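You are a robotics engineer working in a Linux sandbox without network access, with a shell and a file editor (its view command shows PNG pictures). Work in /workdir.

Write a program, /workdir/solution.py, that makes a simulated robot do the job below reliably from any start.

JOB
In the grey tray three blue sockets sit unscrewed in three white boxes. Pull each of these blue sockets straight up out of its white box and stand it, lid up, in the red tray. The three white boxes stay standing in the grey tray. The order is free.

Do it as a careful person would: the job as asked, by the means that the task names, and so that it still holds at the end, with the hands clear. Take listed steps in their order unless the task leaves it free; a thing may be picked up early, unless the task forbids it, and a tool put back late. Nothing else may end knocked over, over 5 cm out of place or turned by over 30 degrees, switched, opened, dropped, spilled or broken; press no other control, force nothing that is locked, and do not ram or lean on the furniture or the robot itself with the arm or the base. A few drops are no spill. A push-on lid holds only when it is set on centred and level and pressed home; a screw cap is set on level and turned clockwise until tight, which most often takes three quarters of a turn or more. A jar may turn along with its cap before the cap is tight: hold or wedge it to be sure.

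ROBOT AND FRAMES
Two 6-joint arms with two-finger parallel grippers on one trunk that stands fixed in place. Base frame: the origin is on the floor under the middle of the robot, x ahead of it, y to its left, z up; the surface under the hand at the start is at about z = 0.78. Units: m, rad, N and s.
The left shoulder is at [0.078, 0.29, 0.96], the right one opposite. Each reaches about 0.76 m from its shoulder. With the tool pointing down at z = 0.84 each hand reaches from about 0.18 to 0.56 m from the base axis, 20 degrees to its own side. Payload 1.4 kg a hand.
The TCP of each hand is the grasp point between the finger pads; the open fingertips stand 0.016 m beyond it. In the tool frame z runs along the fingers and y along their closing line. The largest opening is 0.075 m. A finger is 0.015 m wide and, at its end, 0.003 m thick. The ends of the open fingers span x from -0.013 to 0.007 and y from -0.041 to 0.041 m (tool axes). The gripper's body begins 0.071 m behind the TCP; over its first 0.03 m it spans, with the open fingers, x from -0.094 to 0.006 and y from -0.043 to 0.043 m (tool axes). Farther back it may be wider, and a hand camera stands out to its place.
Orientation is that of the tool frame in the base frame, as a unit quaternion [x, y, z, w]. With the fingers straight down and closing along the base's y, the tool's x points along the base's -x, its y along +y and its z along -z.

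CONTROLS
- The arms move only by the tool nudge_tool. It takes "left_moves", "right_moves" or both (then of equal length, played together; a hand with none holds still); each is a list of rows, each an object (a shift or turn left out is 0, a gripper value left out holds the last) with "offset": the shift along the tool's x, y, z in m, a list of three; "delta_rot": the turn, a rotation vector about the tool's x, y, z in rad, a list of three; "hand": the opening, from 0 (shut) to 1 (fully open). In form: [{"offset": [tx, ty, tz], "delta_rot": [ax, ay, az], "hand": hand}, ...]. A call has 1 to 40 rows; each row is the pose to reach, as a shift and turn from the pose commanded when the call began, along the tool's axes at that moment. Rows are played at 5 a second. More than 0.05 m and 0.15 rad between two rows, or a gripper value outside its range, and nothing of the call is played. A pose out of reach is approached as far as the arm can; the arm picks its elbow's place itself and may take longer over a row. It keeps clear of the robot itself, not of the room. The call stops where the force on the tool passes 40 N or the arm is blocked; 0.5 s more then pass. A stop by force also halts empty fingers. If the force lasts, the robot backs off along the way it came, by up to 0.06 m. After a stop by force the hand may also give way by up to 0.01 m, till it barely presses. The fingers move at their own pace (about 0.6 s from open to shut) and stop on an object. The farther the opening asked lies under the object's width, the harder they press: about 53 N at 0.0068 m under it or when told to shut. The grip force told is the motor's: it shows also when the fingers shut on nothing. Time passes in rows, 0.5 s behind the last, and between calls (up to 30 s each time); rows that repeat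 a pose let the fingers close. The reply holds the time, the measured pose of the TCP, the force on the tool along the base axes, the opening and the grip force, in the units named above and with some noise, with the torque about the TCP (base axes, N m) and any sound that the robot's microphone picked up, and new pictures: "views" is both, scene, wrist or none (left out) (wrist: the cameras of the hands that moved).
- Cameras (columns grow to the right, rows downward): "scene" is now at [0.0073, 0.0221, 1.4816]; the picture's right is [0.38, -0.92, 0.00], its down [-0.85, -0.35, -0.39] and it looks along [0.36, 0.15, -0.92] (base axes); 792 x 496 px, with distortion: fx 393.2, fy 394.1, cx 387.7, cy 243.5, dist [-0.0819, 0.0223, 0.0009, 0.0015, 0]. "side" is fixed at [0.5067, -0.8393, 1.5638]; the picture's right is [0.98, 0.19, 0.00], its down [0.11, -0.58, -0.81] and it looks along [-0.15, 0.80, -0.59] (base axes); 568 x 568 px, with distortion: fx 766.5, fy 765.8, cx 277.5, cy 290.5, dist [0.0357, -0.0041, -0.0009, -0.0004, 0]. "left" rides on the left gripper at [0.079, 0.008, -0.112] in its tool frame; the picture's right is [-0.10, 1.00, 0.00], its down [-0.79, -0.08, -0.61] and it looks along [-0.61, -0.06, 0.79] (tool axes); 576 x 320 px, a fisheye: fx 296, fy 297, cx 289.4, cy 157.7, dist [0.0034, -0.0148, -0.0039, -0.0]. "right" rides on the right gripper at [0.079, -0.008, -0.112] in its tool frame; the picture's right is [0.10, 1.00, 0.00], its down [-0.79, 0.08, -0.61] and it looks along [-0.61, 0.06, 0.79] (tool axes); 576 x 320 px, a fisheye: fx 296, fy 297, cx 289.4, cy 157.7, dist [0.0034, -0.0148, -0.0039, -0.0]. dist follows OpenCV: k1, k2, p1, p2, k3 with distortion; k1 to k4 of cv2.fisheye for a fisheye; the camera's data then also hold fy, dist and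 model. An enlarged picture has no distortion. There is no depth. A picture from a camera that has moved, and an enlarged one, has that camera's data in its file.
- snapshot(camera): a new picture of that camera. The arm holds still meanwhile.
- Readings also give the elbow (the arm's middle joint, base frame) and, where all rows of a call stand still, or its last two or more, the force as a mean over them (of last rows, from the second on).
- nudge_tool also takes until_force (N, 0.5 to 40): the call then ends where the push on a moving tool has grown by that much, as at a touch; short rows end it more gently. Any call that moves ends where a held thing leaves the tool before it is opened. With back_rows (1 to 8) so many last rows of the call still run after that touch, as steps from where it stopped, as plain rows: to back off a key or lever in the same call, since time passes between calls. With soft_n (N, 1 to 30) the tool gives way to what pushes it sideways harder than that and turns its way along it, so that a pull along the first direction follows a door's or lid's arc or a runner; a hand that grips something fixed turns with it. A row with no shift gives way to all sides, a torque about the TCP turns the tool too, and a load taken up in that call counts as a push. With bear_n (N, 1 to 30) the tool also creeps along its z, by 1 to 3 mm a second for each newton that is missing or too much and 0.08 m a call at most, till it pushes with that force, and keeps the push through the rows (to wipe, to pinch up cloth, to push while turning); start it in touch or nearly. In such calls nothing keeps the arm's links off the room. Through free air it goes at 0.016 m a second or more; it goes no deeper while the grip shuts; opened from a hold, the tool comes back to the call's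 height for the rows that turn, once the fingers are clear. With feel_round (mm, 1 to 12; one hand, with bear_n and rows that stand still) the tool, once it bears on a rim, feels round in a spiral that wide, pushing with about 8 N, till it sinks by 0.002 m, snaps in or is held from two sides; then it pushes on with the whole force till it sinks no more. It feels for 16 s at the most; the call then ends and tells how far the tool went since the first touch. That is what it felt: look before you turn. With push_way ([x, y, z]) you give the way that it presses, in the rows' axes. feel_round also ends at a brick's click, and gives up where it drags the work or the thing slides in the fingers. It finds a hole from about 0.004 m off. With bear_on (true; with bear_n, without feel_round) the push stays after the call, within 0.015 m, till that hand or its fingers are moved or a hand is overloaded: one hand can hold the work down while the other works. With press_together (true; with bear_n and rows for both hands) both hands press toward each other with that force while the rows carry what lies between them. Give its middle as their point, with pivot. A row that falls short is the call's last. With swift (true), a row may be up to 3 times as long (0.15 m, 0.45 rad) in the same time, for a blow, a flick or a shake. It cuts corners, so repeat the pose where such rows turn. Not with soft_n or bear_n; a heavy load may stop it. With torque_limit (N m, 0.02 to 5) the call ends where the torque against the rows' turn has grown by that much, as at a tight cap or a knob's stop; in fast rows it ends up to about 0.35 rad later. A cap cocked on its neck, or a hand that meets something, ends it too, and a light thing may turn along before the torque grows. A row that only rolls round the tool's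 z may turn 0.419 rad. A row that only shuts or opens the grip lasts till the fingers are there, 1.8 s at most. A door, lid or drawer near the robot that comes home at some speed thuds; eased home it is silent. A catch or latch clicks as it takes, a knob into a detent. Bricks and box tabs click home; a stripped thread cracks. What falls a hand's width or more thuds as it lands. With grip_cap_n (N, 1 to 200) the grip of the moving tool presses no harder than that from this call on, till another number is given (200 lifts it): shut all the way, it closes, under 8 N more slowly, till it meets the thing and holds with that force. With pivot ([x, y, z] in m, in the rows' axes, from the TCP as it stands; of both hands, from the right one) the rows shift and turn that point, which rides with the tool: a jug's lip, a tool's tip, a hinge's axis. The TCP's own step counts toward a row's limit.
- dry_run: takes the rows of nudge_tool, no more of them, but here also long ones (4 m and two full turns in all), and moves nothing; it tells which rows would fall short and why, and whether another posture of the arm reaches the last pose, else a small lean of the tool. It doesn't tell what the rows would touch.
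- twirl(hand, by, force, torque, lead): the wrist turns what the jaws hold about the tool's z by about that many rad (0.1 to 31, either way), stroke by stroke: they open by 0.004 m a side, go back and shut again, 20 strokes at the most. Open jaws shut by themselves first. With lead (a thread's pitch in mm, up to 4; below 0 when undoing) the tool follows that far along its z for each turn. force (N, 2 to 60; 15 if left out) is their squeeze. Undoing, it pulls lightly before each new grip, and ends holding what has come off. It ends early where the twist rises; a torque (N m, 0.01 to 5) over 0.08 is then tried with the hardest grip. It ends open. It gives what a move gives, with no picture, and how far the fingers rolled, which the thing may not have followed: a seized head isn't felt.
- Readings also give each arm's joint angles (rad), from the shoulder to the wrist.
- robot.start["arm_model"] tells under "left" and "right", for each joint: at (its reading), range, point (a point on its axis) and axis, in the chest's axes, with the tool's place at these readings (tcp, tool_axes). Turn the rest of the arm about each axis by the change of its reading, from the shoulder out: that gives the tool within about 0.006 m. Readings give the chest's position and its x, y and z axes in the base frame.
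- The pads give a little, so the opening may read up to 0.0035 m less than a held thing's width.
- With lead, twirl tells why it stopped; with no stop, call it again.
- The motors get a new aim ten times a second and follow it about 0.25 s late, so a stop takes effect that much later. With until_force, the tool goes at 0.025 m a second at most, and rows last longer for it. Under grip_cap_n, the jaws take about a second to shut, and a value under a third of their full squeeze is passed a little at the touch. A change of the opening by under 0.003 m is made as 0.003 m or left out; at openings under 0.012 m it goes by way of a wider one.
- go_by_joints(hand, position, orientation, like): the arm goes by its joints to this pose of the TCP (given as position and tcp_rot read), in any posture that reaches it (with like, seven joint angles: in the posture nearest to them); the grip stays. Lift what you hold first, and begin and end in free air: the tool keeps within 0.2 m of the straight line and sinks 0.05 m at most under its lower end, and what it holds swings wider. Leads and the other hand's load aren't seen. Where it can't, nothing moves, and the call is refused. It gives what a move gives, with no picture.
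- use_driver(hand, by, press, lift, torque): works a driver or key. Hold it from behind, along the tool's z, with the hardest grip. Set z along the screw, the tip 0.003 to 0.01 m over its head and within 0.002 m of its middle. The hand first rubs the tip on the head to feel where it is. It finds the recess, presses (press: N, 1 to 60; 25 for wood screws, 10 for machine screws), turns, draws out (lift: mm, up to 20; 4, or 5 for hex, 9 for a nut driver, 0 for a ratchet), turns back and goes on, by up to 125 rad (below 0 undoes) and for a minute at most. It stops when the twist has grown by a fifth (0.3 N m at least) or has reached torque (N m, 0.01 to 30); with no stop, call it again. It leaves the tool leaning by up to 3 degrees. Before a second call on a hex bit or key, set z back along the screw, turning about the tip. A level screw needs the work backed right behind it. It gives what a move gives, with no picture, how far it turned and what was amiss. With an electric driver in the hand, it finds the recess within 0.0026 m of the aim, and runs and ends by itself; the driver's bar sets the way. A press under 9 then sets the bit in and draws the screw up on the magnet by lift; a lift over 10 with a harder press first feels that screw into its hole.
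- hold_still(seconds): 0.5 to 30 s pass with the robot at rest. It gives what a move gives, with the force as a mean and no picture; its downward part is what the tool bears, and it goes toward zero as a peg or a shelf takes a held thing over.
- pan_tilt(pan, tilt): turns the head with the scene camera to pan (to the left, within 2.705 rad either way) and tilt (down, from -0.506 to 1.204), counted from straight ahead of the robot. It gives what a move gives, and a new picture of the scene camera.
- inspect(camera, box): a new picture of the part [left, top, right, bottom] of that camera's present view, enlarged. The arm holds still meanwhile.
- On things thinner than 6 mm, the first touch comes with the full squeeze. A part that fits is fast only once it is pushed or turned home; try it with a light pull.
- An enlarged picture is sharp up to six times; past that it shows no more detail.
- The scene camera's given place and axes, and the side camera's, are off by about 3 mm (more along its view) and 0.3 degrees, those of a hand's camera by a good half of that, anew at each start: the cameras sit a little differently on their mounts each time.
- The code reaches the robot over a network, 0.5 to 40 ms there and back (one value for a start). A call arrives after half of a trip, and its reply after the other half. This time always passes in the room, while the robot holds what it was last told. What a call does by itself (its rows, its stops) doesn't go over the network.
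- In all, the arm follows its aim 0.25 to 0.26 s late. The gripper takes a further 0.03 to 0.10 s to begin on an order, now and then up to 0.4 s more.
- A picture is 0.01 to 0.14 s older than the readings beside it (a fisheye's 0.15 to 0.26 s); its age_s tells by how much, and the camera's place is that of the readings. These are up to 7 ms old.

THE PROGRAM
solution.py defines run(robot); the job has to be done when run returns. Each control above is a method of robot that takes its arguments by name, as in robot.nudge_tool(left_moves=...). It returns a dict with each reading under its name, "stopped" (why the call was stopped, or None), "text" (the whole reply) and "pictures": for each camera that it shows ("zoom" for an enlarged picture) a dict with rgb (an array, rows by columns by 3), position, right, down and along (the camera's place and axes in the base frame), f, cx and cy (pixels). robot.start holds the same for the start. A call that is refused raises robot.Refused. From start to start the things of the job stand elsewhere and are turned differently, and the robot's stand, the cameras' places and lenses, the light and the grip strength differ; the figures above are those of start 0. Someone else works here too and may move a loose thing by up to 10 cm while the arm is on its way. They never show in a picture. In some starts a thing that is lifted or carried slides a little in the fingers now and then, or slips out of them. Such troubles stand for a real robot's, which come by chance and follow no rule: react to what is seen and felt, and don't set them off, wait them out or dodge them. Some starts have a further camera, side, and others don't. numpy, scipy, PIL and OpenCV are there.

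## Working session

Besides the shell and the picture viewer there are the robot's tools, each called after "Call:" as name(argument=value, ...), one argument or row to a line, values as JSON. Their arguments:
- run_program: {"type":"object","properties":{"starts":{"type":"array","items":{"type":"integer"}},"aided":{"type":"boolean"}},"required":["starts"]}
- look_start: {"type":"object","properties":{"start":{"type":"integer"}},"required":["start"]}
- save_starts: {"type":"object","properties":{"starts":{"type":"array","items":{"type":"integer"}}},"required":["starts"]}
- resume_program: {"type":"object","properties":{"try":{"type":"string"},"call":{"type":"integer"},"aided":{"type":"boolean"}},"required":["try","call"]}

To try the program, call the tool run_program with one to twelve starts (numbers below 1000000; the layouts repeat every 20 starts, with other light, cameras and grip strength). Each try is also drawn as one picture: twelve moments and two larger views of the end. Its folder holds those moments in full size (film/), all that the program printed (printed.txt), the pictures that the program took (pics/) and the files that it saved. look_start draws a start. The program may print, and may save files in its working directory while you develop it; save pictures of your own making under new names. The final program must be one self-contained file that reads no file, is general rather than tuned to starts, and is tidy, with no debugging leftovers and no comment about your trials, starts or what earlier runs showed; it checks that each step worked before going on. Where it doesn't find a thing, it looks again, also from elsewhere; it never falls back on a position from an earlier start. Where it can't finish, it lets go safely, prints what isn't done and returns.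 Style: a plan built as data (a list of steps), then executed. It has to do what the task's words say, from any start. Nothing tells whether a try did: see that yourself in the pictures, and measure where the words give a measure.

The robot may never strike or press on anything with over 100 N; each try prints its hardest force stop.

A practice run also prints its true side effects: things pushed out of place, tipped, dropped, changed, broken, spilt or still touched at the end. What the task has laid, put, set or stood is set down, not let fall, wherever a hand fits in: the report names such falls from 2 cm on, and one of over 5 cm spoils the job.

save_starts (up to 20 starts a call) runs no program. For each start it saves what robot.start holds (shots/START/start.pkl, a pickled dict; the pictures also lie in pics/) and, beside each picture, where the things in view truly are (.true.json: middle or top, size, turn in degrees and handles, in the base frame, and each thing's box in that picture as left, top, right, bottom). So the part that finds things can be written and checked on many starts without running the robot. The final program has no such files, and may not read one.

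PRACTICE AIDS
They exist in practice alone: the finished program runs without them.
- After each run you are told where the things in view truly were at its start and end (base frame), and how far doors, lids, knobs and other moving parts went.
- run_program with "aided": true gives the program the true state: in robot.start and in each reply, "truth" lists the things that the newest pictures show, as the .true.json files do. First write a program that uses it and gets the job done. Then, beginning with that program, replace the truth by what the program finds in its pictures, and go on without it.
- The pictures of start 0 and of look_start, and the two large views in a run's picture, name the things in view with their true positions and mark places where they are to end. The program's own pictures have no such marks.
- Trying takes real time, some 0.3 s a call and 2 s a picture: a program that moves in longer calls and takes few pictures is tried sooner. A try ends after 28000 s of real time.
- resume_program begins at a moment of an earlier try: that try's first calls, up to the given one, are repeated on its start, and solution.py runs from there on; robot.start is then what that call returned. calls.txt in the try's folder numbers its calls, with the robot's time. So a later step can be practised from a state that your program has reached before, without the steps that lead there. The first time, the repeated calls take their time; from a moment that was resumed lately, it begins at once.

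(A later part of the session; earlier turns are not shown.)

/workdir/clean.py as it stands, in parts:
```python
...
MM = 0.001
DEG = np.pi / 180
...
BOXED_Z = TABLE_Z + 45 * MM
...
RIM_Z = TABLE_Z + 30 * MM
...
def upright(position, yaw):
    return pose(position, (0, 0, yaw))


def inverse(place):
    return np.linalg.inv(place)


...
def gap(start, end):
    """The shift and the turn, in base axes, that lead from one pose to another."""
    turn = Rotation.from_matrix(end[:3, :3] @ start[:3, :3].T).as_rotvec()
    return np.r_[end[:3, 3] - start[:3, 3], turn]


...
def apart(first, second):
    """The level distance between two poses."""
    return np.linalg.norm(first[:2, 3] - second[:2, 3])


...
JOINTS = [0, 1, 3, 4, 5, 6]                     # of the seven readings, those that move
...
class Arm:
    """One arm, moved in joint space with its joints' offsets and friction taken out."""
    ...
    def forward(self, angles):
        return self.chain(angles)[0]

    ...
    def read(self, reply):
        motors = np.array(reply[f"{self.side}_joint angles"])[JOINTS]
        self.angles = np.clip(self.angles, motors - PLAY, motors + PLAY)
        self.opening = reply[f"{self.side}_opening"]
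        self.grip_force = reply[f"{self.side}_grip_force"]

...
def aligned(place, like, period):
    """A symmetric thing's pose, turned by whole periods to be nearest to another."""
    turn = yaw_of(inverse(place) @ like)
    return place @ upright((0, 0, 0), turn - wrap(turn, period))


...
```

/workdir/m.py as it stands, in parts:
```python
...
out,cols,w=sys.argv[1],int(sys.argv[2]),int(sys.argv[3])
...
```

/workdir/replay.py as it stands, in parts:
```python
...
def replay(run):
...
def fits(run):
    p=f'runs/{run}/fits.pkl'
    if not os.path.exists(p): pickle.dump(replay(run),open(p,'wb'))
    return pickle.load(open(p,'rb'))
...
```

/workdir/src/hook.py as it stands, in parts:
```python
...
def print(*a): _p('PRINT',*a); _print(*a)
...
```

```bash
cd /workdir && cat runs/010_start57/trace.txt | cut -c1-220; echo ------; grep -E "survey|PRINT|GRIP|MISS|calls" runs/010_start54/trace.txt | cut -c1-220
```

```text
  glide 1 l [-2.2 2.2 -2.1 0.1 0.6 0.1]
  calibrate left True [  76.2    9.  -111.6]
  glide 3 r [3.2 -0.4 -0.5 0.2 0.1 -0.1]
  calibrate right True [  82.7   -6.5 -113.2]
survey tray [287.7 85.0 101.6] waiting [[437.4 -4.6 0.6] [515.0 -84.7 0.6] [513.5 69.0 0.4]] standing []
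APPROACH call 7 
   !! 8 dry_run None {'every row is in reach': ''}
  glide 9 r [-1.7 1.7 2.8 0.2 -0.4 0.3]
  see_socket 11 [1.12 0.97 1.11 0.95] [-0.4 0.3 0.9 -0.3 -0.3 0.1] tip [-13.2   1.5  47.6]
  anchor [-3.1 -1.8 -0.2 2.6 2.4 -3.1] -> [-0.0 -0.0 0.0 0.0 0.0 -0.0] [ 29.   5.  -5. -11.  55. -38.]
GRIP call 11 'right' 'tilt' 16 'yaw' 180
  glide 12 r [-2.6 0.2 -1.5 -0.6 0.2 0.2]
  glide 13 r [-0.4 -0.4 -3.4 -0.2 0.6 -0.1]
  see_socket 14 [1.1 0.95 1.1 0.94] [-0.4 0.3 -0.6 -0.2 -0.0 0.1] tip [-2.   0.1 11.7]
  trim x 3 [-0.1 -0.5 -0.4 -0.4 0.4 -0.0]
  see_socket 18 [1.1 0.94 1.09 0.93] [0.4 0.5 -0.1 -0.1 -0.1 -0.0] tip [-3.2  0.1  6.2]
  fingers 0 0.0429 54.6 fr [[2.0 5.0 -2.0 2.0 -1.0 -0.0] [7.0 9.0 4.0 4.0 5.0 7.0]]
PULL call 19 
  glide 20 r [2.2 1.8 7.9 0.9 -1.1 -0.0]
  trim x 2 [0.6 0.3 0.1 0.4 -0.3 -0.0]
  see_socket 23 [0.89 0.74 0.89 0.72] [0.5 0.1 1.0 0.1 -0.2 -0.2] tip [-3.6  0.1  5.2]
CARRY call 23 
   !! 24 dry_run None {'every row is in reach': ''}
  glide 25 r [2.7 -1.1 -1.9 -0.3 -0.1 0.2]
  see_tray 26 0.52 [-1.0 0.4 2.7 0.0 -0.1 -0.2]
  anchor [-1.0 0.4 2.7 0.0 -0.1 -0.2] -> [-0.4 -0.2 0.5 0.0 -0.0 -0.1] [ 26.   7.   1. -19.  53. -42.]
  see_socket 27 [0.88 0.73 0.88 0.73] [-0.1 -0.0 0.2 -0.1 -0.0 -0.0] tip [-3.5  0.1  5. ]
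STAND call 27 [-48.7 -23.3 -89.3]
  glide 28 r [-1.6 -1.3 -0.7 -0.0 -0.1 0.0]
  glide 29 r [0.4 -0.8 0.4 0.1 -0.1 -0.0]
  see_tray 30 0.48 [-1.2 -0.3 -1.7 -0.0 0.1 -0.4]
  see_socket 31 [0.89 0.74 0.89 0.74] [0.0 -0.0 -0.0 0.0 -0.0 -0.1] tip [-3.5  0.1  5. ]
  glide 32 r [-0.8 -1.0 0.9 0.3 -0.2 -0.2]
  see_tray 33 0.48 [0.4 0.3 -0.2 0.1 -0.0 0.1]
  glide 34 r [-0.0 -1.0 -0.6 -0.2 0.1 0.0]
RELEASE call 34 
  fingers 0.054 0.0538 0.3 fr [[0.0 -8.0 2.0 -2.0 -0.0 -2.0] [5.0 14.0 5.0 4.0 5.0 6.0]]
  see_socket 36 [1.07 0.91 1.07 0.91] [-0.0 0.2 -0.2 -0.1 -0.1 0.0] tip [-2.9  0.7  5.3]
  glide 37 r [0.6 1.0 -0.2 -0.1 0.1 -0.1]
  fingers 0.075 0.0749 0.1 fr [[0.0 -6.0 1.0 -2.0 -0.0 -2.0] [5.0 13.0 6.0 5.0 5.0 6.0]]
  MISS [0.1 1.3 1.4 0.1 -0.2 0.0]
CONFIRM call 38 
  glide 39 r [0.9 -0.8 0.9 0.3 -0.5 0.1]
survey tray [287.8 85.1 101.5] waiting [[515.1 -84.8 0.6] [513.6 69.0 0.3]] standing [[-47.9 -23.4 -89.6]]
APPROACH call 42 
   !! 43 dry_run None {'every row is in reach': ''}
  glide 44 l [-0.4 -2.7 2.5 -0.5 -0.4 -0.3]
  see_socket 46 [1.16 0.99 1.02 0.84] [-0.0 0.1 0.8 -0.2 -1.2 0.1] tip [-20.4  -3.9  52.9]
  anchor [-0.5 8.4 -6.3 1.6 5.6 0.1] -> [4.2 -1.8 0.1 0.0 0.1 0.1] [  25. -118.  201. -179.   27.   16.]
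GRIP call 46 'left' 'tilt' 16 'yaw' 180
  glide 47 l [-2.6 -1.5 -2.2 -0.1 0.1 0.1]
  glide 48 l [-1.8 -1.6 -2.5 -0.2 0.1 -0.1]
  see_socket 49 [1.08 0.93 0.0 0.0] [7.8 -5.6 3.8 0.1 0.1 -0.2] tip [-8.9  7.3  6.3]
  trim x 6 [3.5 -1.6 2.2 0.0 0.2 0.1]
  see_socket 56 [1.08 0.92 0.01 0.01] [2.8 -1.6 1.2 0.0 -0.0 -0.0] tip [-9.2  3.2  2.3]
  trim x 6 [2.5 -1.4 3.7 -0.4 -0.7 0.1]
  see_socket 63 [1.05 0.9 0.0 0.0] [9.3 -4.5 3.0 0.1 -0.2 0.2] tip [-15.   6.  -1.]
  trim x 6 [3.0 -1.6 9.9 -0.4 -0.8 0.1]
  fingers 0 0.0511 53.9 fr [[-0.0 -8.0 -5.0 2.0 0.0 0.0] [8.0 6.0 10.0 8.0 6.0 4.0]]
PRINT Starting over: the fingers did not close on the lid.
  fingers 0.075 0.0749 0.1 fr [[-0.0 -8.0 -5.0 2.0 0.0 0.0] [8.0 6.0 10.0 8.0 6.0 4.0]]
  glide 72 l [-0.6 -0.2 -5.4 0.2 0.3 -0.0]
Traceback most recent call last:
  File "solution.py" line 986 in run
    stepjob
    ~~~~^^^^^
  File "solution.py" line 1017 in f
    r=os*a**k
  File "solution.py" line 912 in grip
    raise Trouble"the fingers did not close on the lid"
<run_path>.Trouble: the fingers did not close on the lid

During handling of the above exception another exception occurred:

Traceback most recent call last:
  File "solution.py" line 1043 in run
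    try: _run_Recrobot
         ~~~~^^^^^^^^^^^^^
  File "solution.py" line 991 in run
    work.survey
    ~~~~~~~~~~~^^
  File "solution.py" line 1017 in f
    r=os*a**k
  File "solution.py" line 833 in survey
    arm.parkside_y
    ~~~~~~~~^^^^^^^^
  File "solution.py" line 575 in park
    self.glidetool_pose0.27 self.sign * side_y TABLE_Z + 0.2 0 0 0.03
    ~~~~~~~~~~^^^^^^^^^^^^^^^^^^^^^^^^^^^^^^^^^^^^^^^^^^^^^^^^^^^^^^^^^^^^^^^^^^
  File "solution.py" line 1017 in f
    r=os*a**k
  File "solution.py" line 547 in glide
    raise Troublef"the {self.side} arm cannot reach that far"
<run_path>.Trouble: the left arm cannot reach that far

calls 72 cpu 15 time [97.3]
------
survey tray [393.7 -90.6 74.5] waiting [[533.2 43.7 0.4] [609.7 117.2 0.0] [610.5 -36.9 0.3]] standing []
GRIP call 11 'left' 'tilt' 22 'yaw' 180
  MISS [0.1 0.6 1.1 0.2 -0.0 0.1]
survey tray [393.7 -90.6 74.5] waiting [[609.8 117.2 0.0] [610.5 -36.9 0.2]] standing [[49.2 -22.3 -90.6]]
GRIP call 43 'left' 'tilt' 30 'yaw' 180
  MISS [1.8 -0.1 0.1 0.0 0.5 0.1]
survey tray [393.7 -90.6 74.5] waiting [[610.5 -36.9 0.3]] standing [[-48.1 1.9 -90.1] [49.2 -22.2 -90.6]]
PRINT Starting over: no arm reaches both this socket and the red tray.
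survey tray [393.8 -90.6 74.5] waiting [[610.5 -36.9 0.4]] standing [[-48.1 1.9 -90.0] [49.2 -22.2 -90.6]]
PRINT Starting over: no arm reaches both this socket and the red tray.
survey tray [393.8 -90.6 74.5] waiting [[610.5 -36.9 0.3]] standing [[-48.1 1.9 -90.1] [49.2 -22.2 -90.6]]
PRINT Starting over: no arm reaches both this socket and the red tray.
survey tray [393.8 -90.6 74.5] waiting [[610.5 -36.9 0.3]] standing [[-48.1 1.9 -90.1] [49.2 -22.2 -90.6]]
PRINT 2 of 3 sockets stand in the red tray.
calls 81 cpu 35 time [124.4]
```

```bash
cd /workdir && ls runs/010_start57 runs/010_start57/pics | head -50; cat replay.py; cat m.py; sed -n 44,72p runs/010_start57/calls.txt | cut -c1-200
```

```text
runs/010_start57:
calls.txt
film
film.png
log.pkl
pics
printed.txt
solution.py
trace.txt

runs/010_start57/pics:
000_left.json
000_left.png
000_right.json
000_right.png
000_scene.json
000_scene.png
000_side.json
000_side.png
002_zoom.json
002_zoom.png
005_zoom.json
005_zoom.png
006_scene.json
006_scene.png
007_zoom.json
007_zoom.png
008_zoom.json
008_zoom.png
012_right.json
012_right.png
013_zoom.json
013_zoom.png
016_zoom.json
016_zoom.png
021_zoom.json
021_zoom.png
027_zoom.json
027_zoom.png
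031_right.json
031_right.png
032_zoom.json
032_zoom.png
036_right.json
036_right.png
037_zoom.json
037_zoom.png
039_right.json
039_right.png
043_zoom.json
"""replay.py RUN : re-executes the run's own program on its logged replies, and stores every fit"""
import sys,pickle,os
def replay(run):
    src=open(f'runs/{run}/solution.py').read().split('# ======== development hooks')[0]
    import types; M=types.ModuleType('m'); sys.modules['m']=M; G=M.__dict__; exec(src,G)
    st,C=pickle.load(open(f'runs/{run}/log.pkl','rb'))
    class R:
        start=st; i=0
        class Refused(Exception): pass
        def __getattr__(s,n):
            def f(**k):
                m,_,o=C[R.i]; R.i+=1; assert m==n,(R.i,m,n)
                if isinstance(o,str): raise R.Refused(o)
                return o
            return f
    F=[]; fo=G['fit_outline']
    def rec(shape,view,guess,doubt,reach,*a,**k):
        r=fo(shape,view,guess,doubt,reach,*a,**k); F.append(dict(call=R.i,shape='S' if shape is G['SOCKET'] else 'T',pic=list(C[R.i-1][2]['pictures'].values())[0] if C[R.i-1][2].get('pictures') else None,cam=view.place,guess=guess,doubt=doubt,reach=reach,place=r.place,support=r.support)); return r
    G['fit_outline']=rec
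    try: G['run'](R())
    except Exception as e: print('replay ended',R.i,repr(e)[:100])
    return F
def fits(run):
    p=f'runs/{run}/fits.pkl'
    if not os.path.exists(p): pickle.dump(replay(run),open(p,'wb'))
    return pickle.load(open(p,'rb'))
def draw(f,place=None):
    import cv2,numpy as np,clean as c
    v=c.View(f['pic'],f['cam']); im=f['pic']['rgb'][:,:,::-1].copy(); S=c.SOCKET if f['shape']=='S' else c.TRAY
    for P,col in((f['guess'],(0,255,255)),(f['place'] if place is None else place,(0,255,0))):
        m=v.cover(S,P); cv2.drawContours(im,cv2.findContours(m,cv2.RETR_EXTERNAL,cv2.CHAIN_APPROX_NONE)[0],-1,col,1)
    cv2.putText(im,f"{f['call']} {f['support']:.2f}",(4,im.shape[0]-8),0,0.6,(0,255,255),2)
    return im
if __name__=='__main__':
    import cv2,subprocess
    F=fits(sys.argv[1]); out=[]
    for n in sys.argv[2:]:
        f=max([f for f in F if f['call']==int(n)],key=lambda f:f['support']); out.append(f'd/f{n}.png'); cv2.imwrite(out[-1],draw(f))
    subprocess.run(['python','m.py','d/m1.png',str(min(3,len(out))),'560']+out)
import sys,cv2,numpy as np
# usage: m.py out cols cellw files...
out,cols,w=sys.argv[1],int(sys.argv[2]),int(sys.argv[3])
ims=[]
for f in sys.argv[4:]:
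    im=cv2.imread(f); im=cv2.resize(im,(w,int(im.shape[0]*w/im.shape[1])),interpolation=cv2.INTER_AREA if w<im.shape[1] else cv2.INTER_CUBIC)
    p=f.split('/'); cv2.putText(im,(p[1] if len(p)>2 else '')+' '+p[-1][:-4],(4,14),0,0.45,(0,255,255),1); ims.append(im)
rows=[]
for i in range(0,len(ims),cols):
    r=ims[i:i+cols]; h=max(a.shape[0] for a in r)
    r=[np.pad(a,((0,h-a.shape[0]),(0,0),(0,0))) for a in r]+[np.zeros((h,w,3),np.uint8)]*(cols-len(r))
    rows.append(np.hstack(r))
cv2.imwrite(out,np.vstack(rows))
44 66.2 s nudge_tool
45 66.2 s snapshot
46 66.3 s inspect
47 68.3 s nudge_tool
48 70.5 s nudge_tool
49 70.5 s inspect
50 71.8 s nudge_tool
51 73.0 s nudge_tool
52 74.1 s nudge_tool
53 75.2 s nudge_tool
54 76.5 s nudge_tool
55 77.7 s nudge_tool
56 77.7 s inspect
57 79.1 s nudge_tool
58 80.4 s nudge_tool
59 81.5 s nudge_tool
60 82.7 s nudge_tool
61 83.8 s nudge_tool
62 84.9 s nudge_tool
63 84.9 s inspect
64 86.4 s nudge_tool
65 87.5 s nudge_tool
66 88.6 s nudge_tool
67 89.7 s nudge_tool
68 90.9 s nudge_tool
69 92.0 s nudge_tool
70 93.6 s nudge_tool
71 94.7 s nudge_tool
72 97.3 s nudge_tool
```

```bash
cd /workdir && grep -E "STAND|anchor|MISS|trim" runs/010_start54/trace.txt | cut -c1-200; for s in 45 48; do echo == $s; grep -E "anchor|MISS|calls|GRIP" runs/010_start$s/trace.txt | cut -c1-200; done
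```

```text
  anchor [3.3 1.2 -1.5 -0.1 1.7 -1.6] -> [2.2 -1.1 0.1 0.0 0.1 0.0] [ 16. -35.  64. -46.  30.  37.]
  trim x 1 [-0.4 0.2 -2.2 -0.1 -0.1 -0.0]
  anchor [0.5 1.4 0.5 -0.4 0.1 -0.1] -> [0.7 -0.2 0.2 -0.1 0.0 -0.0] [ 20. -20.  39. -31.  36.  41.]
STAND call 22 [48.7 -23.3 -90.7]
  trim x 1 [-0.6 1.3 -1.2 -0.1 0.0 -0.0]
  trim x 1 [0.3 0.3 0.7 0.2 0.0 -0.1]
  MISS [0.1 0.6 1.1 0.2 -0.0 0.1]
  anchor [4.0 -4.0 -0.8 0.0 0.2 0.1] -> [2.6 -1.3 -0.1 0.0 0.1 0.0] [ 16. -37.  67. -45.  34.  35.]
  trim x 2 [0.2 -0.3 0.8 0.3 0.3 0.1]
  trim x 1 [-0.2 0.4 -1.4 -0.0 -0.2 0.1]
  anchor [-26.6 11.0 1.6 -0.5 -0.7 0.0] -> [-11.9 3.5 1.0 -0.2 -0.2 -0.2] [ -1.  40. -64.  13.  22.  17.]
STAND call 56 [-48.5 -23.5 -90.0]
  trim x 1 [0.2 -0.9 0.6 -0.1 -0.1 0.3]
  MISS [1.8 -0.1 0.1 0.0 0.5 0.1]
== 45
  anchor [0.9 -8.2 4.5 -1.8 -2.3 2.1] -> [-3.7 1.2 -0.1 -0.0 -0.1 0.0] [ -9.  40. -62.  65.   0. -48.]
GRIP call 11 'left' 'tilt' 18 'yaw' 180
  anchor [-1.1 -5.9 4.1 -0.4 -0.2 -0.1] -> [-1.7 0.4 0.5 -0.1 -0.1 -0.1] [-17.  29. -30.  48.  -1. -55.]
  MISS [0.5 -0.6 1.2 0.1 -0.1 -0.1]
  anchor [-5.5 8.4 -3.1 0.4 0.1 0.4] -> [-5.2 2.0 -0.6 0.1 -0.1 0.2] [ -8.  34. -48.  58.  -3. -48.]
GRIP call 43 'left' 'tilt' 28 'yaw' 180
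  anchor [-2.3 -6.1 3.7 0.6 -0.3 0.1] -> [-2.4 -0.7 0.7 0.2 -0.1 0.2] [-21.  18. -11.  30. -14. -57.]
  MISS [0.3 0.5 1.4 -0.4 0.2 0.2]
  anchor [-2.6 7.2 -2.4 -0.1 -0.4 0.5] -> [-3.3 2.9 -0.8 -0.0 -0.2 0.1] [-15.  28. -38.  51. -15. -57.]
GRIP call 78 'left' 'tilt' 44 'yaw' 180
  anchor [-1.1 -3.9 5.2 -0.6 0.4 -0.8] -> [-2.0 1.6 1.6 -0.2 0.1 -0.5] [-16.  21. -12.  33.  -6. -61.]
  MISS [-0.1 -0.8 -0.3 -0.2 -0.2 -0.3]
calls 110 cpu 28 time [162.2]
== 48
  anchor [-1.5 14.2 10.3 2.2 -3.2 3.8] -> [-4.5 -3.2 -0.1 0.1 -0.1 0.3] [-19.  61. -94. 109.  15.  42.]
GRIP call 11 'right' 'tilt' 28 'yaw' 180
  anchor [0.2 4.6 3.0 -0.1 -0.0 -0.1] -> [-0.9 -0.7 0.3 0.0 -0.0 0.1] [-24.  37. -40.  76.  11.  33.]
  MISS [-0.3 -2.0 1.0 2.2 -0.8 2.0]
  anchor [-5.6 -9.5 -1.5 -0.6 -0.3 0.1] -> [-5.0 -3.0 -0.5 -0.1 -0.1 -0.0] [-17.  55. -80.  99.   8.  46.]
GRIP call 45 'right' 'tilt' 34 'yaw' 180
  anchor [-3.2 7.2 2.5 0.4 -0.3 -0.4] -> [-1.7 0.3 0.5 0.1 -0.0 -0.0] [-29.  41. -47.  78.   2.  27.]
  MISS [0.4 1.4 0.7 0.1 0.2 -0.1]
  anchor [-3.0 -8.0 9.6 -3.1 -2.2 1.7] -> [-3.0 1.3 -0.1 -0.0 -0.1 -0.1] [ -8.  53. -80.  69.   5. -51.]
GRIP call 85 'left' 'tilt' 38 'yaw' 180
  anchor [5.0 -6.4 8.9 0.0 0.3 -0.6] -> [-4.1 1.5 1.1 -0.0 0.0 -0.2] [ -9.  24.  -8.  22.  11. -48.]
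  MISS [-0.6 1.1 -0.0 0.0 -0.0 0.1]
calls 117 cpu 30 time [170.6]
```

```bash
cd /workdir && sed -i 's/v=c.View(f\[.pic.\],f\[.cam.\])/v=c.View(f["pic"],1,f["cam"])/' replay.py && python replay.py 010_start57 45 46 49 56 63 && cp d/m1.png d/m57.png && grep -n "see_tray" runs/010_start54/trace.txt
```

```text
Starting over: the fingers did not close on the lid.
replay ended 72 Trouble('the left arm cannot reach that far')
23:  see_tray 21 0.48 [0.5 1.4 0.5 -0.4 0.1 -0.1]
30:  see_tray 26 0.48 [-0.5 0.2 0.5 -0.2 0.1 0.2]
34:  see_tray 30 0.47 [-0.3 -0.7 0.2 -0.1 0.0 0.0]
63:  see_tray 55 0.24 [-26.6 11.0 1.6 -0.5 -0.7 0.0]
69:  see_tray 59 0.13 [0.3 0.9 -0.4 -0.0 -0.0 -0.3]
72:  see_tray 62 0.14 [-0.2 -0.7 0.0 -0.0 -0.0 -0.0]
```

View /workdir/d/m57.png

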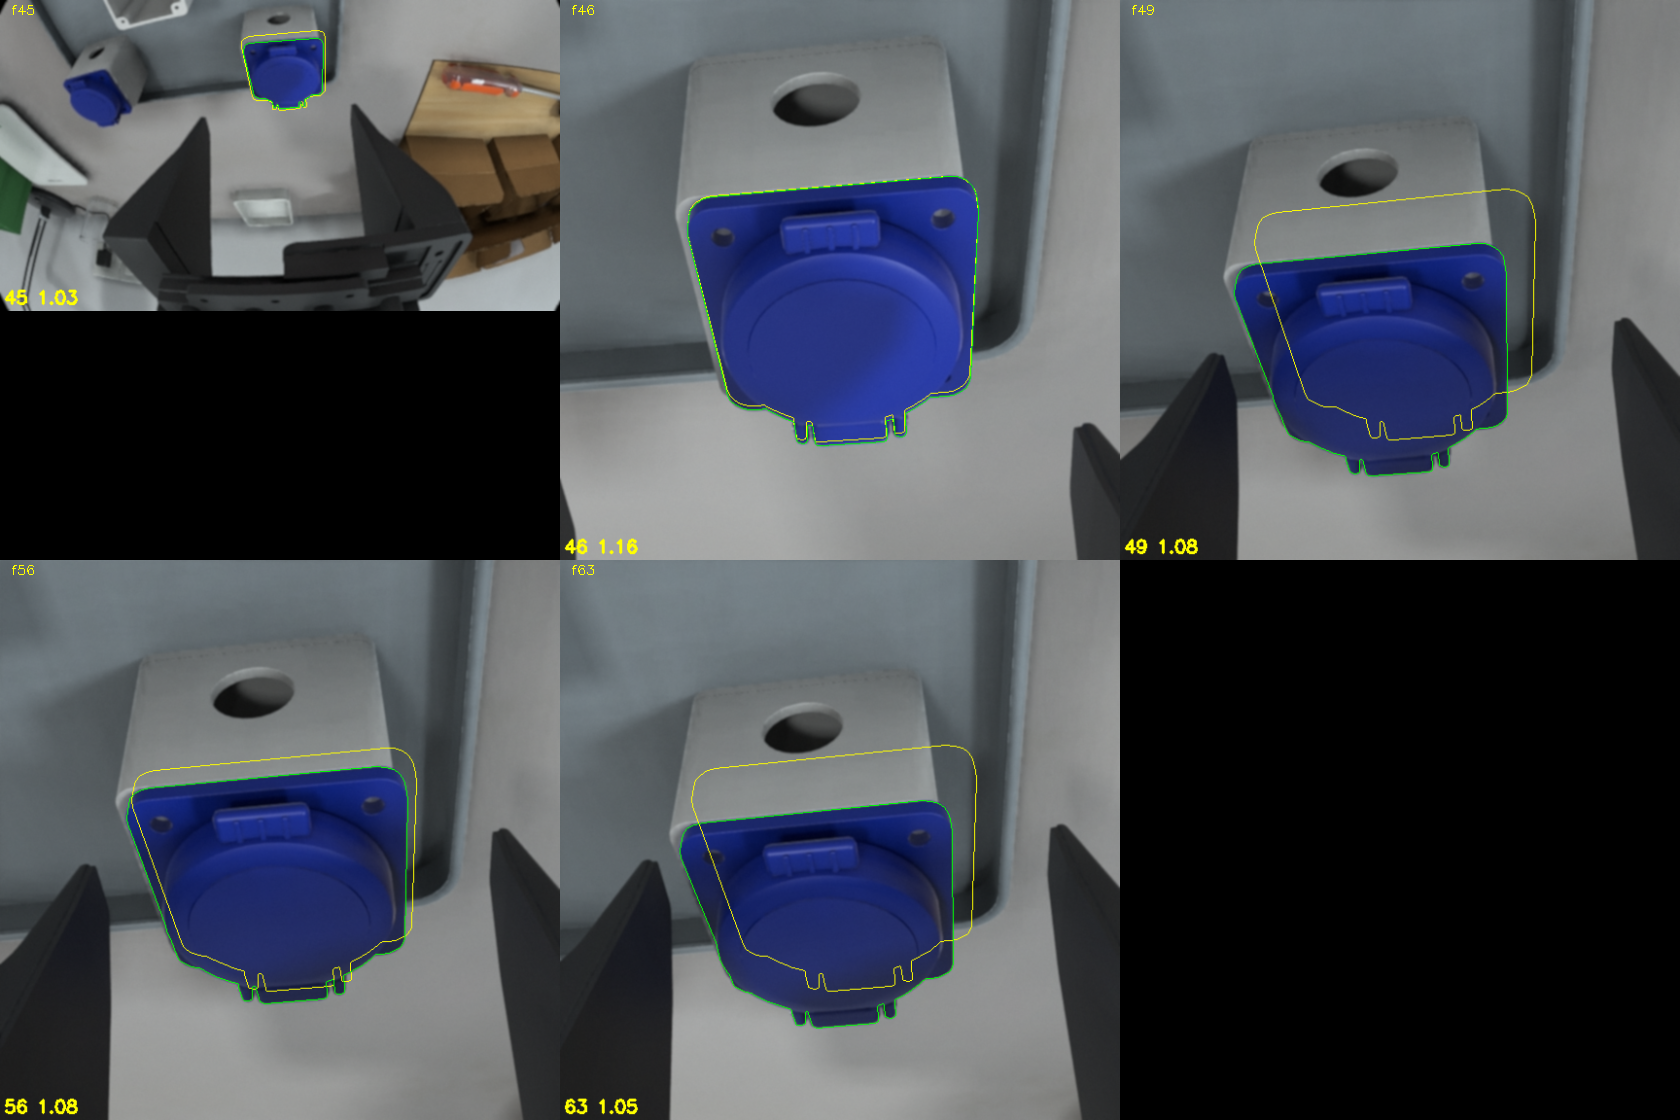

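```bash
cd /workdir && cat an6.py; python an6.py 010_start57 44 70 2>&1 | cut -c1-200 | head -40
```

```text
import pickle,sys
from clean import *
st,C=pickle.load(open(f'runs/{sys.argv[1]}/log.pkl','rb'))
class Rb: pass
r=Rb(); r.start=st; A={s:Arm(r,s) for s in('left','right')}
cmd={s:A[s].place for s in A}; qc={s:A[s].angles for s in A}
lo,hi=int(sys.argv[2]),int(sys.argv[3])
for i,(n,k,o) in enumerate(C,1):
    if n!='nudge_tool': continue
    s='left' if 'left_moves' in k else 'right'; a=A[s]; row=k[s+'_moves'][-1]
    cmd[s]=cmd[s]@pose(row['offset'],row['delta_rot']); q0=a.angles; a.read(o); q=a.solve(cmd[s],a.angles)
    if lo<=i<=hi: print(i,s[0],'dcmd',((q-qc[s])*1000).round(0).astype(int),'dq',((a.angles-q0)*1000).round(0).astype(int),'cmd-q',((q-a.angles)*1000).round(0).astype(int))
    qc[s]=q
44 l dcmd [ 613  962 -983 -196  146  607] dq [ 595  946 -972 -201  138  590] cmd-q [ 5  5  3 -1  4  4]
47 l dcmd [ -43  165 -237  162  -43  -36] dq [ -30  171 -257  171  -31  -26] cmd-q [ -8  -1  23 -11  -7  -6]
48 l dcmd [ -5  47  32 -81  -3  -5] dq [ -7  48  21 -68   0  -5] cmd-q [ -7  -1  34 -24 -10  -5]
50 l dcmd [  19   62 -132   72    9   15] dq [   2   80 -141   77    0    5] cmd-q [ 10 -20  43 -29  -2   5]
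51 l dcmd [  2   9 -33  16 -10 -16] dq [  5  17 -25  12  -9  -7] cmd-q [  7 -28  35 -25  -3  -5]
52 l dcmd [ -7  17 -31  30  16  16] dq [ 0  0 -7 10  7  5] cmd-q [  0 -11  10  -5   6   7]
53 l dcmd [ 0  0 -2  1 -7 -7] dq [  0  11 -21  13   0   0] cmd-q [  0 -22  30 -17   0  -1]
54 l dcmd [  0 -43  79 -59   0  -7] dq [  0 -72 121 -88   0  -7] cmd-q [  0   7 -12  12   0   0]
55 l dcmd [  0  -9  41 -32   0  10] dq [  0  -7  30 -12   0   6] cmd-q [ 0  5 -1 -8  0  4]
57 l dcmd [   0   53 -103   68    0   -5] dq [   0   61 -116   75    0    0] cmd-q [  0  -3  12 -15   0  -1]
58 l dcmd [  0  -1 -15   6   0   8] dq [ 0 11 -7 -1  0  5] cmd-q [  0 -15   4  -8   0   2]
59 l dcmd [  0  11 -22  16   0 -13] dq [ 0 -4 -8  3 -2 -7] cmd-q [ 0  0 -9  5  2 -4]
60 l dcmd [ 0 -4  5 -4  6 12] dq [  0   9 -14  12   2   3] cmd-q [  0 -13  10 -11   6   4]
61 l dcmd [  0   9 -17  12  -6  -5] dq [  0  19 -32  16   0   0] cmd-q [  0 -23  24 -15   0  -1]
62 l dcmd [  0   2 -10   6   0  -6] dq [  0 -31  53 -28   0  -3] cmd-q [  0  10 -39  18   0  -3]
64 l dcmd [   0   76 -124   55    9   13] dq [   0   94 -136   75    0    3] cmd-q [  0  -8 -28  -2   8   6]
65 l dcmd [  0   6 -39  18   1   1] dq [  0 -87  75 -73   3   6] cmd-q [   0   84 -141   89    6    1]
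66 l dcmd [  0   1  -4   5  -6 -10] dq [   0  103 -117   96    0   -6] cmd-q [  0 -18 -28  -2   0  -3]
67 l dcmd [  0   9 -45  24   0  11] dq [  0 -28   5 -21  -1   4] cmd-q [  0  19 -77  43   1   3]
68 l dcmd [  0 -27  49 -42  -1 -14] dq [  0  -5 -56   3   0  -9] cmd-q [ 0 -3 27 -2  0 -2]
69 l dcmd [ 0 -5 34 -9  0 11] dq [ 0 17 59 -5  0  5] cmd-q [  0 -25   2  -6   0   5]
70 l dcmd [ 0 17 -7  8  0 -5] dq [  0 -21  67 -24  -2  -1] cmd-q [  0  13 -72  26   2   1]
```

```bash
cd /workdir && python replay.py 010_start54 21 55 59 && cp d/m1.png d/m54.png
```

```text
Starting over: no arm reaches both this socket and the red tray.
Starting over: no arm reaches both this socket and the red tray.
Starting over: no arm reaches both this socket and the red tray.
2 of 3 sockets stand in the red tray.
```

View /workdir/d/m54.png

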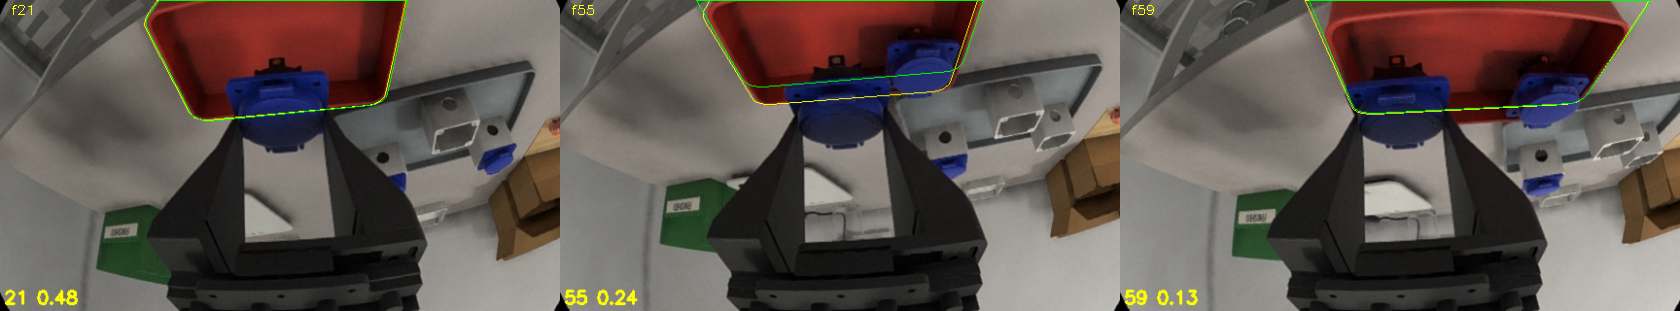

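```bash
cd /workdir && ls runs | tr '\n' ' '; python - <<'E'
import json
d=json.load(open('shots/17/pics/000_scene.true.json'))
print(json.dumps(d)[:900])
E
ls *.py
```

```text
002_start0 003_start0 004_start0 004_start1 005_start0 006_start0 007_start20 007_start21 007_start22 007_start23 007_start24 007_start25 007_start26 007_start27 007_start28 007_start29 007_start30 007_start31 008_start0 009_start0 009_start1 010_start45 010_start48 010_start54 010_start57 {"time_s": 0.0, "things": [{"name": "lidded socket", "centre": [0.439, -0.006, 0.819], "size": [0.05, 0.052, 0.037], "yaw": -90.0, "tilt": 0, "foot_top_z": [0.801, 0.838], "box": [373, 226, 402, 255]}, {"name": "red reject tray", "top": [0.289, 0.085, 0.783], "size": [0.148, 0.098], "yaw": -79.0}, {"name": "lidded socket", "centre": [0.516, -0.087, 0.819], "size": [0.05, 0.052, 0.037], "yaw": -90.0, "tilt": 0, "foot_top_z": [0.801, 0.838]}, {"name": "lidded socket", "centre": [0.516, 0.067, 0.819], "size": [0.05, 0.052, 0.037], "yaw": -90.0, "tilt": 0, "foot_top_z": [0.801, 0.838], "box": [334, 193, 361, 220]}, {"name": "red reject tray", "centre": [0.289, 0.085, 0.795], "size": [0.16, 0.11, 0.03], "yaw": -79.0, "tilt": 0, "foot_top_z": [0.78, 0.81], "box": [282, 288, 387, 372]}, {"name": "socket lid", "centre": [0.437, -0.006, 0.836], "handles": [[0.413, -0.006, 0.835]], "moves": "turns
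an1.py
an2.py
an3.py
an4.py
an5.py
an6.py
an7.py
an8.py
an9.py
clean.py
dump.py
exp.py
explib.py
explib2.py
fit0.py
fit1.py
fr.py
kin.py
lay.py
m.py
mont.py
replay.py
solution.py
t1.py
t2.py
t3.py
tab.py
```

```bash
cd /workdir && cat an9.py | head -40; echo ----; head -30 an8.py; echo; python - <<'E'
import pickle
st,C=pickle.load(open('runs/010_start57/log.pkl','rb'))
m=st['arm_model']['left']
for k,v in m.items(): print(k,v)
E
```

```text
import pickle
from clean import *
def wb(rgb):
    p=rgb.reshape(-1,3).astype(float); top=p.max(1); ok=(top>np.median(top))&(top<250)&(p.min(1)>0.7*top)
    return 1/np.median(p[ok]/p[ok].mean(1,keepdims=True),axis=0)
ims=[]
def show(rgb,g):
    im=cv2.blur(rgb.astype(np.float32)*g.astype('f'),(3,3)); s=im[...,2]-(im[...,0]+im[...,1])/2; r=s/(im[...,2]+8)
    out=np.zeros(im.shape,np.uint8)
    for t,c in[(0.08,(60,60,60)),(0.12,(0,140,0)),(0.16,(0,255,255)),(0.2,(0,0,255)),(0.25,(255,0,255)),(0.32,(255,120,0))]: out[r>t]=c
    ims.append(cv2.resize(out,(300,300),interpolation=cv2.INTER_NEAREST))
for s in range(20,32):
    L={e['tag']:e for e in pickle.load(open(f'runs/007_start{s}/log.pkl','rb'))}
    G=[wb(L[k]['pic']['rgb']) for k in('scene','left_tray','right_tray')]
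    print(s,[g.round(2).tolist() for g in G],wb(pickle.load(open(f'shots/{s-20}/start.pkl','rb'))['pictures']['left']['rgb']).round(2))
    if s<27: show(L['work']['pic']['rgb'],G[0]); show(L['left_tips']['pic']['rgb'],G[1]); show(L['right_tips']['pic']['rgb'],G[2])
st,C=pickle.load(open('runs/008_start0/log.pkl','rb'))
for n,k in((57,'left'),(118,'right'),(122,'right')): show(C[n-1][2]['pictures']['zoom']['rgb'],wb(st['pictures'][k]['rgb']))
cv2.imwrite('d/m1.png',np.vstack([np.hstack(ims[i:i+6]) for i in range(0,24,6)]))
----
import pickle
from clean import *
class Rb: pass
for run in ['009_start0','009_start1']:
    st,C=pickle.load(open(f'runs/{run}/log.pkl','rb')); r=Rb(); r.start=st; a=Arm(r,'left')
    D=pickle.load(open(f'runs/{run}/D.pkl','rb'))
    for t in range(6):
        Q=np.array([q-c for tag,c,q,d in D if tag==t]); dq=np.diff(np.array([q for tag,c,q,d in D if tag==t]),axis=0)
        print(run,t,'std of q-cmd',(Q.std(0)*1000).round(1),'moves',(np.abs(dq)>0.0015).mean(0).round(1))
    Q=np.array([q for tag,c,q,d in D if tag==5])*1000
    print(Q[:,:5].T.round(0).astype(int)-Q[0,:5,None].round(0).astype(int))

at [0.55501, 0.30421, 0.0, 1.44723, 1.4029, 1.56888, 0.55659]
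range [[-2.58309, 3.01942], [-1.53589, 2.05949], [0.0, 0.0], [0.03491, 3.05433], [-1.53589, 1.53589], [0.03491, 3.10669], [-2.05949, 2.05949]]
point [[0.06, 0.3, -0.0409], [0.077, 0.2894, 0.0], [0.077, 0.2894, 0.0], [0.1442, 0.2478, 0.2519], [0.3582, 0.1151, 0.2669], [0.391, 0.0948, 0.1924], [0.357, 0.1158, 0.1576]]
axis [[0.0, 0.0, -1.0], [0.5269, 0.8499, 0.0], [0.0, 0.0, 0.0], [0.5269, 0.8499, 0.0], [0.5269, 0.8499, 0.0], [0.8498, -0.5269, -0.0127], [0.0118, -0.0051, 0.9999]]
slides [False, False, False, False, False, False, False]
tcp [0.3114, 0.1164, 0.0271]
tool_axes [[-0.9999, -0.0016, 0.0118], [-0.0016, 1.0, 0.0051], [-0.0118, 0.0051, -0.9999]]
```

```bash
cd /workdir && cat > an10.py <<'E'
import pickle,sys,json,glob
from clean import *
import replay
def truth(n):
    S=[];T=None
    for f in glob.glob(f'shots/{n%20}/pics/*.true.json'):
        for t in json.load(open(f))['things']:
            if t['name']=='lidded socket' and all(np.hypot(*(np.array(t['centre'][:2])-s[:2,3]))>0.01 for s in S): S.append(upright((t['centre'][0]-0.000,t['centre'][1],BOXED_Z),0))
            if t['name']=='red reject tray' and 'centre' in t: T=upright((*t['centre'][:2],RIM_Z),t['yaw']*DEG)
    return S,T
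def data(run):
    n=int(run.split('start')[1]); S,T=truth(n)
    st,C=pickle.load(open(f'runs/{run}/log.pkl','rb'))
    class Rb: pass
    r=Rb(); r.start=st; A={s:Arm(r,s) for s in('left','right')}
    F=replay.fits(run); out=[]; cur={s:(A[s].angles.copy(),0.075) for s in A}
    mounts={}
    for l in open(f'runs/{run}/trace.txt'):
        if 'calibrate' in l:
            s=l.split()[1]; m=A[s].mount.copy(); m[:3,3]=np.array(l.split('[')[1].split(']')[0].split(),float)*MM; mounts[s]=m
    for i,(nm,k,o) in enumerate(C,1):
        if nm=='nudge_tool':
            s='left' if 'left_moves' in k else 'right'; A[s].read(o)
        if nm in('inspect','snapshot') and k['camera']!='scene':
            s=k['camera']; fs=[f for f in F if f['call']==i]
            if not fs: continue
            f=max(fs,key=lambda f:f['support']); a=A[s]
            if f['shape']=='S' and (nm!='inspect' or a.opening<0.07): continue
            if f['shape']=='T' and f['support']<0.3: continue
            intool=mounts[s]@inverse(f['cam'])@f['place']
            K=T if f['shape']=='T' else min(S,key=lambda p:apart(p,f['place']))
            K=aligned(K,f['place'],np.pi)
            out.append((i,s,f['shape'],a.angles.copy(),intool,K,a))
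    return out
if __name__=='__main__':
  for run in sys.argv[1:]:
    print(run)
    for i,s,sh,q,intool,K,a in data(run):
        R=a.forward(q); e=gap(R,K@inverse(intool))
        print(i,s[0],sh,q.round(2),'dp',(e[:3]*1000).round(1),'rot_tool',(R[:3,:3].T@e[3:]/DEG).round(1))
E
python an10.py 010_start57 010_start54 010_start45 010_start48 2>&1 | grep -v -E "Starting|stand in|replay"
```

```text
010_start57
11 r S [0.68 0.75 1.14 1.04 1.74 0.66] dp [ 2.1  2.4 -0.4] rot_tool [ 1.5 -2.4 -3. ]
14 r S [0.64 0.79 1.21 0.92 1.69 0.68] dp [ 2.1  2.2 -0.3] rot_tool [ 1.5 -2.3 -3. ]
18 r S [0.65 0.8  1.22 0.9  1.69 0.68] dp [ 1.7  1.7 -0.2] rot_tool [ 1.5 -2.1 -3. ]
26 r T [1.04 0.62 1.38 0.96 1.72 0.88] dp [ 1.7  2.9 -3.5] rot_tool [ 1.3 -2.6 -3.3]
30 r T [0.9  0.6  1.55 0.79 1.69 0.74] dp [ 3.4  2.6 -1.7] rot_tool [ 1.5 -2.5 -3.7]
33 r T [0.9  0.62 1.57 0.75 1.69 0.74] dp [ 2.9  2.3 -1.4] rot_tool [ 1.6 -2.5 -3.6]
46 l S [0.48 0.88 0.91 1.12 1.71 0.48] dp [-4.  -8.2  4.7] rot_tool [ 1.8 -5.6 -0. ]
49 l S [0.45 1.1  0.67 1.22 1.67 0.45] dp [-6.3 -5.7  2.7] rot_tool [ 1.5 -5.8 -0. ]
56 l S [0.45 1.13 0.63 1.23 1.67 0.45] dp [-8.3 -4.7  2. ] rot_tool [ 1.5 -5.7 -0. ]
63 l S [0.45 1.19 0.5  1.31 1.67 0.45] dp [-14.8  -1.6  -0.4] rot_tool [ 1.6 -5.5  0.1]
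010_start54
11 l S [0.54 0.88 0.92 1.02 1.76 0.51] dp [ 0.5 -2.   0.5] rot_tool [-0.8 -1.8 -1.1]
14 l S [0.5  1.03 0.8  0.98 1.73 0.45] dp [-0.1 -1.8 -0.4] rot_tool [-0.9 -1.5 -1. ]
21 l T [0.89 0.86 0.99 1.   1.76 0.55] dp [-0.5 -2.8 -0.1] rot_tool [-0.9 -1.7 -1. ]
26 l T [0.76 0.86 1.13 0.83 1.72 0.42] dp [ 0.2 -3.4 -0.3] rot_tool [-1.2 -1.6 -0.8]
30 l T [0.76 0.86 1.18 0.77 1.71 0.43] dp [ 0.3 -2.5 -0.3] rot_tool [-1.3 -1.5 -0.7]
43 l S [0.35 0.89 0.93 0.85 1.72 0.28] dp [-0.1 -2.1  1.3] rot_tool [-1.1 -1.4 -1.3]
46 l S [0.34 1.08 0.75 0.83 1.71 0.27] dp [-0.6 -2.1  1.2] rot_tool [-1.  -1.2 -1.4]
010_start45
11 l S [0.43 0.9  0.87 1.09 1.7  0.41] dp [-0.7  6.7 -3.6] rot_tool [-1.   2.3  2.8]
15 l S [0.42 0.92 1.   0.9  1.7  0.45] dp [ 0.   6.  -3.4] rot_tool [-1.   2.3  2.9]
23 l T [0.83 0.6  1.42 0.86 1.78 0.76] dp [ 2.1 11.5 -5.9] rot_tool [-2.1  2.   2.8]
27 l T [0.7  0.61 1.54 0.69 1.74 0.63] dp [ 1.7  9.4 -4.5] rot_tool [-2.   2.2  3.1]
30 l T [0.7  0.62 1.57 0.64 1.74 0.64] dp [ 1.3  9.5 -4.3] rot_tool [-2.   2.2  3. ]
43 l S [0.28 0.85 0.96 0.8  1.69 0.28] dp [-0.6  4.2 -6. ] rot_tool [-0.6  2.6  2.6]
46 l S [0.26 0.96 0.94 0.72 1.7  0.27] dp [-0.7  3.9 -5.3] rot_tool [-0.6  2.7  2.5]
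51 l S [0.26 0.96 0.96 0.7  1.69 0.27] dp [-0.8  4.2 -6.2] rot_tool [-0.6  2.8  2.6]
58 l T [0.88 0.5  1.61 0.65 1.91 0.79] dp [ 2.2 13.  -7.2] rot_tool [-1.1  2.1  3.1]
78 l S [0.62 0.82 1.13 0.47 1.98 0.51] dp [ 1.3  6.5 -7.8] rot_tool [-1.   2.5  3.7]
81 l S [0.56 1.01 0.97 0.42 1.96 0.48] dp [ 1.4  6.5 -9. ] rot_tool [-1.   3.   3.6]
95 l T [ 0.88  0.32  2.15 -0.11  1.77  0.27] dp [  4.3   9.7 -11.9] rot_tool [-0.6  2.8  3.5]
100 l T [ 0.89  0.35  2.17 -0.15  1.8   0.29] dp [  4.9   9.7 -10.6] rot_tool [-0.6  2.9  3.6]
010_start48
11 r S [0.61 0.9  0.9  0.94 1.84 0.56] dp [ 1.7 -9.6 -8.9] rot_tool [3.2 3.  2.3]
14 r S [0.61 0.92 1.02 0.71 1.82 0.49] dp [ 1.9 -9.3 -9.6] rot_tool [2.8 3.5 2.5]
25 r T [0.96 0.7  1.26 0.8  1.95 0.84] dp [  4.  -14.6  -9.3] rot_tool [4.  2.  1.5]
29 r T [0.85 0.82 1.2  0.7  1.91 0.72] dp [  3.8 -13.2  -9. ] rot_tool [3.7 2.5 1.7]
32 r T [0.85 0.82 1.23 0.66 1.92 0.72] dp [  3.4 -13.9  -9.5] rot_tool [3.8 2.6 1.7]
45 r S [0.45 0.83 1.03 0.65 1.79 0.33] dp [  0.7  -6.6 -11.6] rot_tool [2.1 3.9 2.5]
48 r S [0.42 0.95 0.98 0.56 1.79 0.29] dp [  0.2  -5.1 -12.1] rot_tool [2.  4.  2.6]
55 r S [0.42 0.95 1.   0.56 1.79 0.29] dp [  0.   -5.9 -12.1] rot_tool [2.  4.1 2.6]
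63 r T [0.99 0.66 1.37 0.68 2.03 0.84] dp [  6.4 -14.9 -10. ] rot_tool [3.7 2.4 0.8]
67 r T [1.05 0.55 1.67 0.52 2.06 0.91] dp [  8.6 -15.7  -8.6] rot_tool [3.7 1.8 1. ]
71 r T [1.05 0.59 1.66 0.51 2.05 0.92] dp [  7.5 -16.   -9.1] rot_tool [3.6 1.7 1. ]
85 l S [0.47 0.83 1.08 0.62 1.85 0.38] dp [ 1.9  6.5 -7.9] rot_tool [-1.6  2.2  2.9]
88 l S [0.46 0.94 1.03 0.52 1.83 0.4 ] dp [ 1.7  7.1 -8.6] rot_tool [-1.5  2.6  2.9]
90 l S [0.46 0.94 1.05 0.49 1.83 0.41] dp [ 1.2  6.5 -8.8] rot_tool [-1.6  2.7  3. ]
97 l T [0.6  0.06 2.29 0.09 1.58 0.07] dp [ 2.5  6.7 -9.5] rot_tool [-1.3  2.1  2.1]
102 l T [ 0.54  0.17  2.29 -0.    1.53  0.01] dp [ 2.3  7.  -8.4] rot_tool [-1.1  2.3  1.8]
108 l T [ 0.54  0.19  2.32 -0.06  1.53  0.01] dp [ 2.9  6.8 -8.3] rot_tool [-0.9  2.3  1.9]
```

```bash
cd /workdir && python - <<'E'
import pickle,numpy as np
from clean import *
st,C=pickle.load(open('runs/010_start57/log.pkl','rb'))
class Rb: pass
r=Rb(); r.start=st; a=Arm(r,'left')
for i in list(range(44,73)):
    n,k,o=C[i-1]
    if n!='nudge_tool': continue
    q=np.array(o['left_joint angles'])[JOINTS]
    print(i,(np.array(o['left_position'])*1000).round(1),'fk',(a.forward(q)[:3,3]*1000).round(1),'F',o['left_wrist_force'],'q',q[1:4],'elbow',(np.array(o['left_elbow'])*1000).round(0))
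E
```

```text
44 [497.9  70.6 889.7] fk [498.5  70.6 890.1] F [-0.5, 0.4, 0.4] q [0.881 0.906 1.117] elbow [ 258.  195. 1128.]
47 [506.7  80.8 873.8] fk [506.8  80.7 874. ] F [4.8, -3.7, 2.9] q [1.052 0.649 1.288] elbow [ 284.  191. 1091.]
48 [514.5  81.2 845.6] fk [514.7  81.  845.5] F [-1.1, 0.3, 1.5] q [1.1  0.67 1.22] elbow [ 290.  190. 1080.]
50 [516.9  76.2 842.4] fk [516.6  76.  841.7] F [5.1, -1.7, 2.0] q [1.18  0.529 1.297] elbow [ 298.  185. 1061.]
51 [514.9  72.8 839.5] fk [515.3  72.4 839.6] F [9.0, -4.4, 0.5] q [1.197 0.504 1.309] elbow [ 298.  183. 1056.]
52 [515.5  75.6 841.2] fk [515.8  75.3 841.4] F [6.4, -3.5, 0.2] q [1.197 0.497 1.319] elbow [ 299.  183. 1056.]
53 [515.3  75.3 841.2] fk [515.8  75.3 841.2] F [7.1, -3.6, 0.6] q [1.208 0.476 1.332] elbow [ 300.  183. 1054.]
54 [518.5  74.6 845.7] fk [518.7  73.8 846.2] F [-11.6, 6.1, -2.0] q [1.136 0.597 1.244] elbow [ 293.  186. 1071.]
55 [515.9  75.5 842. ] fk [515.9  74.9 842.1] F [-7.5, 4.1, -1.5] q [1.129 0.627 1.232] elbow [ 293.  187. 1073.]
57 [516.2  74.7 840.8] fk [516.   74.1 841.3] F [0.0, -0.3, 1.3] q [1.19  0.511 1.307] elbow [ 298.  183. 1058.]
58 [516.   73.8 837.3] fk [516.4  73.7 837.6] F [10.5, -5.3, -0.1] q [1.201 0.504 1.306] elbow [ 299.  183. 1055.]
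59 [517.9  74.1 841.2] fk [517.9  73.7 841.5] F [6.0, -3.2, 2.2] q [1.197 0.496 1.309] elbow [ 299.  183. 1056.]
60 [517.4  74.7 840.8] fk [517.3  74.6 840.6] F [-1.2, 1.5, 0.0] q [1.206 0.482 1.321] elbow [ 300.  183. 1054.]
61 [517.7  74.7 838.7] fk [517.6  74.  839.2] F [7.3, -4.4, -0.7] q [1.225 0.45  1.337] elbow [ 301.  182. 1049.]
62 [516.4  74.  841.3] fk [516.5  73.6 841.3] F [-1.2, 0.5, -1.3] q [1.194 0.503 1.309] elbow [ 298.  183. 1057.]
64 [515.6  74.7 828.6] fk [515.4  74.4 828.7] F [6.9, -2.4, -0.6] q [1.288 0.367 1.384] elbow [ 306.  180. 1034.]
65 [527.4  69.1 853.8] fk [527.2  68.9 853. ] F [-5.9, 3.2, -0.8] q [1.201 0.442 1.311] elbow [ 299.  183. 1056.]
66 [516.6  75.3 831.1] fk [516.7  75.3 831. ] F [6.1, -3.6, -1.5] q [1.304 0.325 1.407] elbow [ 307.  179. 1030.]
67 [523.3  71.9 843.8] fk [523.4  71.5 843.4] F [-1.9, 1.0, -0.5] q [1.276 0.33  1.386] elbow [ 305.  180. 1037.]
68 [532.2  67.9 859.8] fk [532.5  67.4 859.9] F [-2.9, 0.8, 2.0] q [1.271 0.274 1.389] elbow [ 305.  181. 1038.]
69 [521.6  72.3 836.6] fk [521.7  71.7 836.8] F [5.8, -1.4, -2.0] q [1.288 0.333 1.384] elbow [ 306.  180. 1034.]
70 [517.5  74.9 830.7] fk [517.3  74.3 830.8] F [0.8, -1.4, -1.3] q [1.267 0.4   1.36 ] elbow [ 304.  181. 1039.]
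71 [519.2  73.8 838.4] fk [519.2  73.3 838.9] F [-12.2, 6.0, -0.8] q [1.216 0.469 1.318] elbow [ 301.  183. 1052.]
72 [503.6  72.2 894.2] fk [504.1  72.6 894.4] F [5.6, -2.3, 0.3] q [1.155 0.365 1.478] elbow [ 293.  181. 1066.]
```

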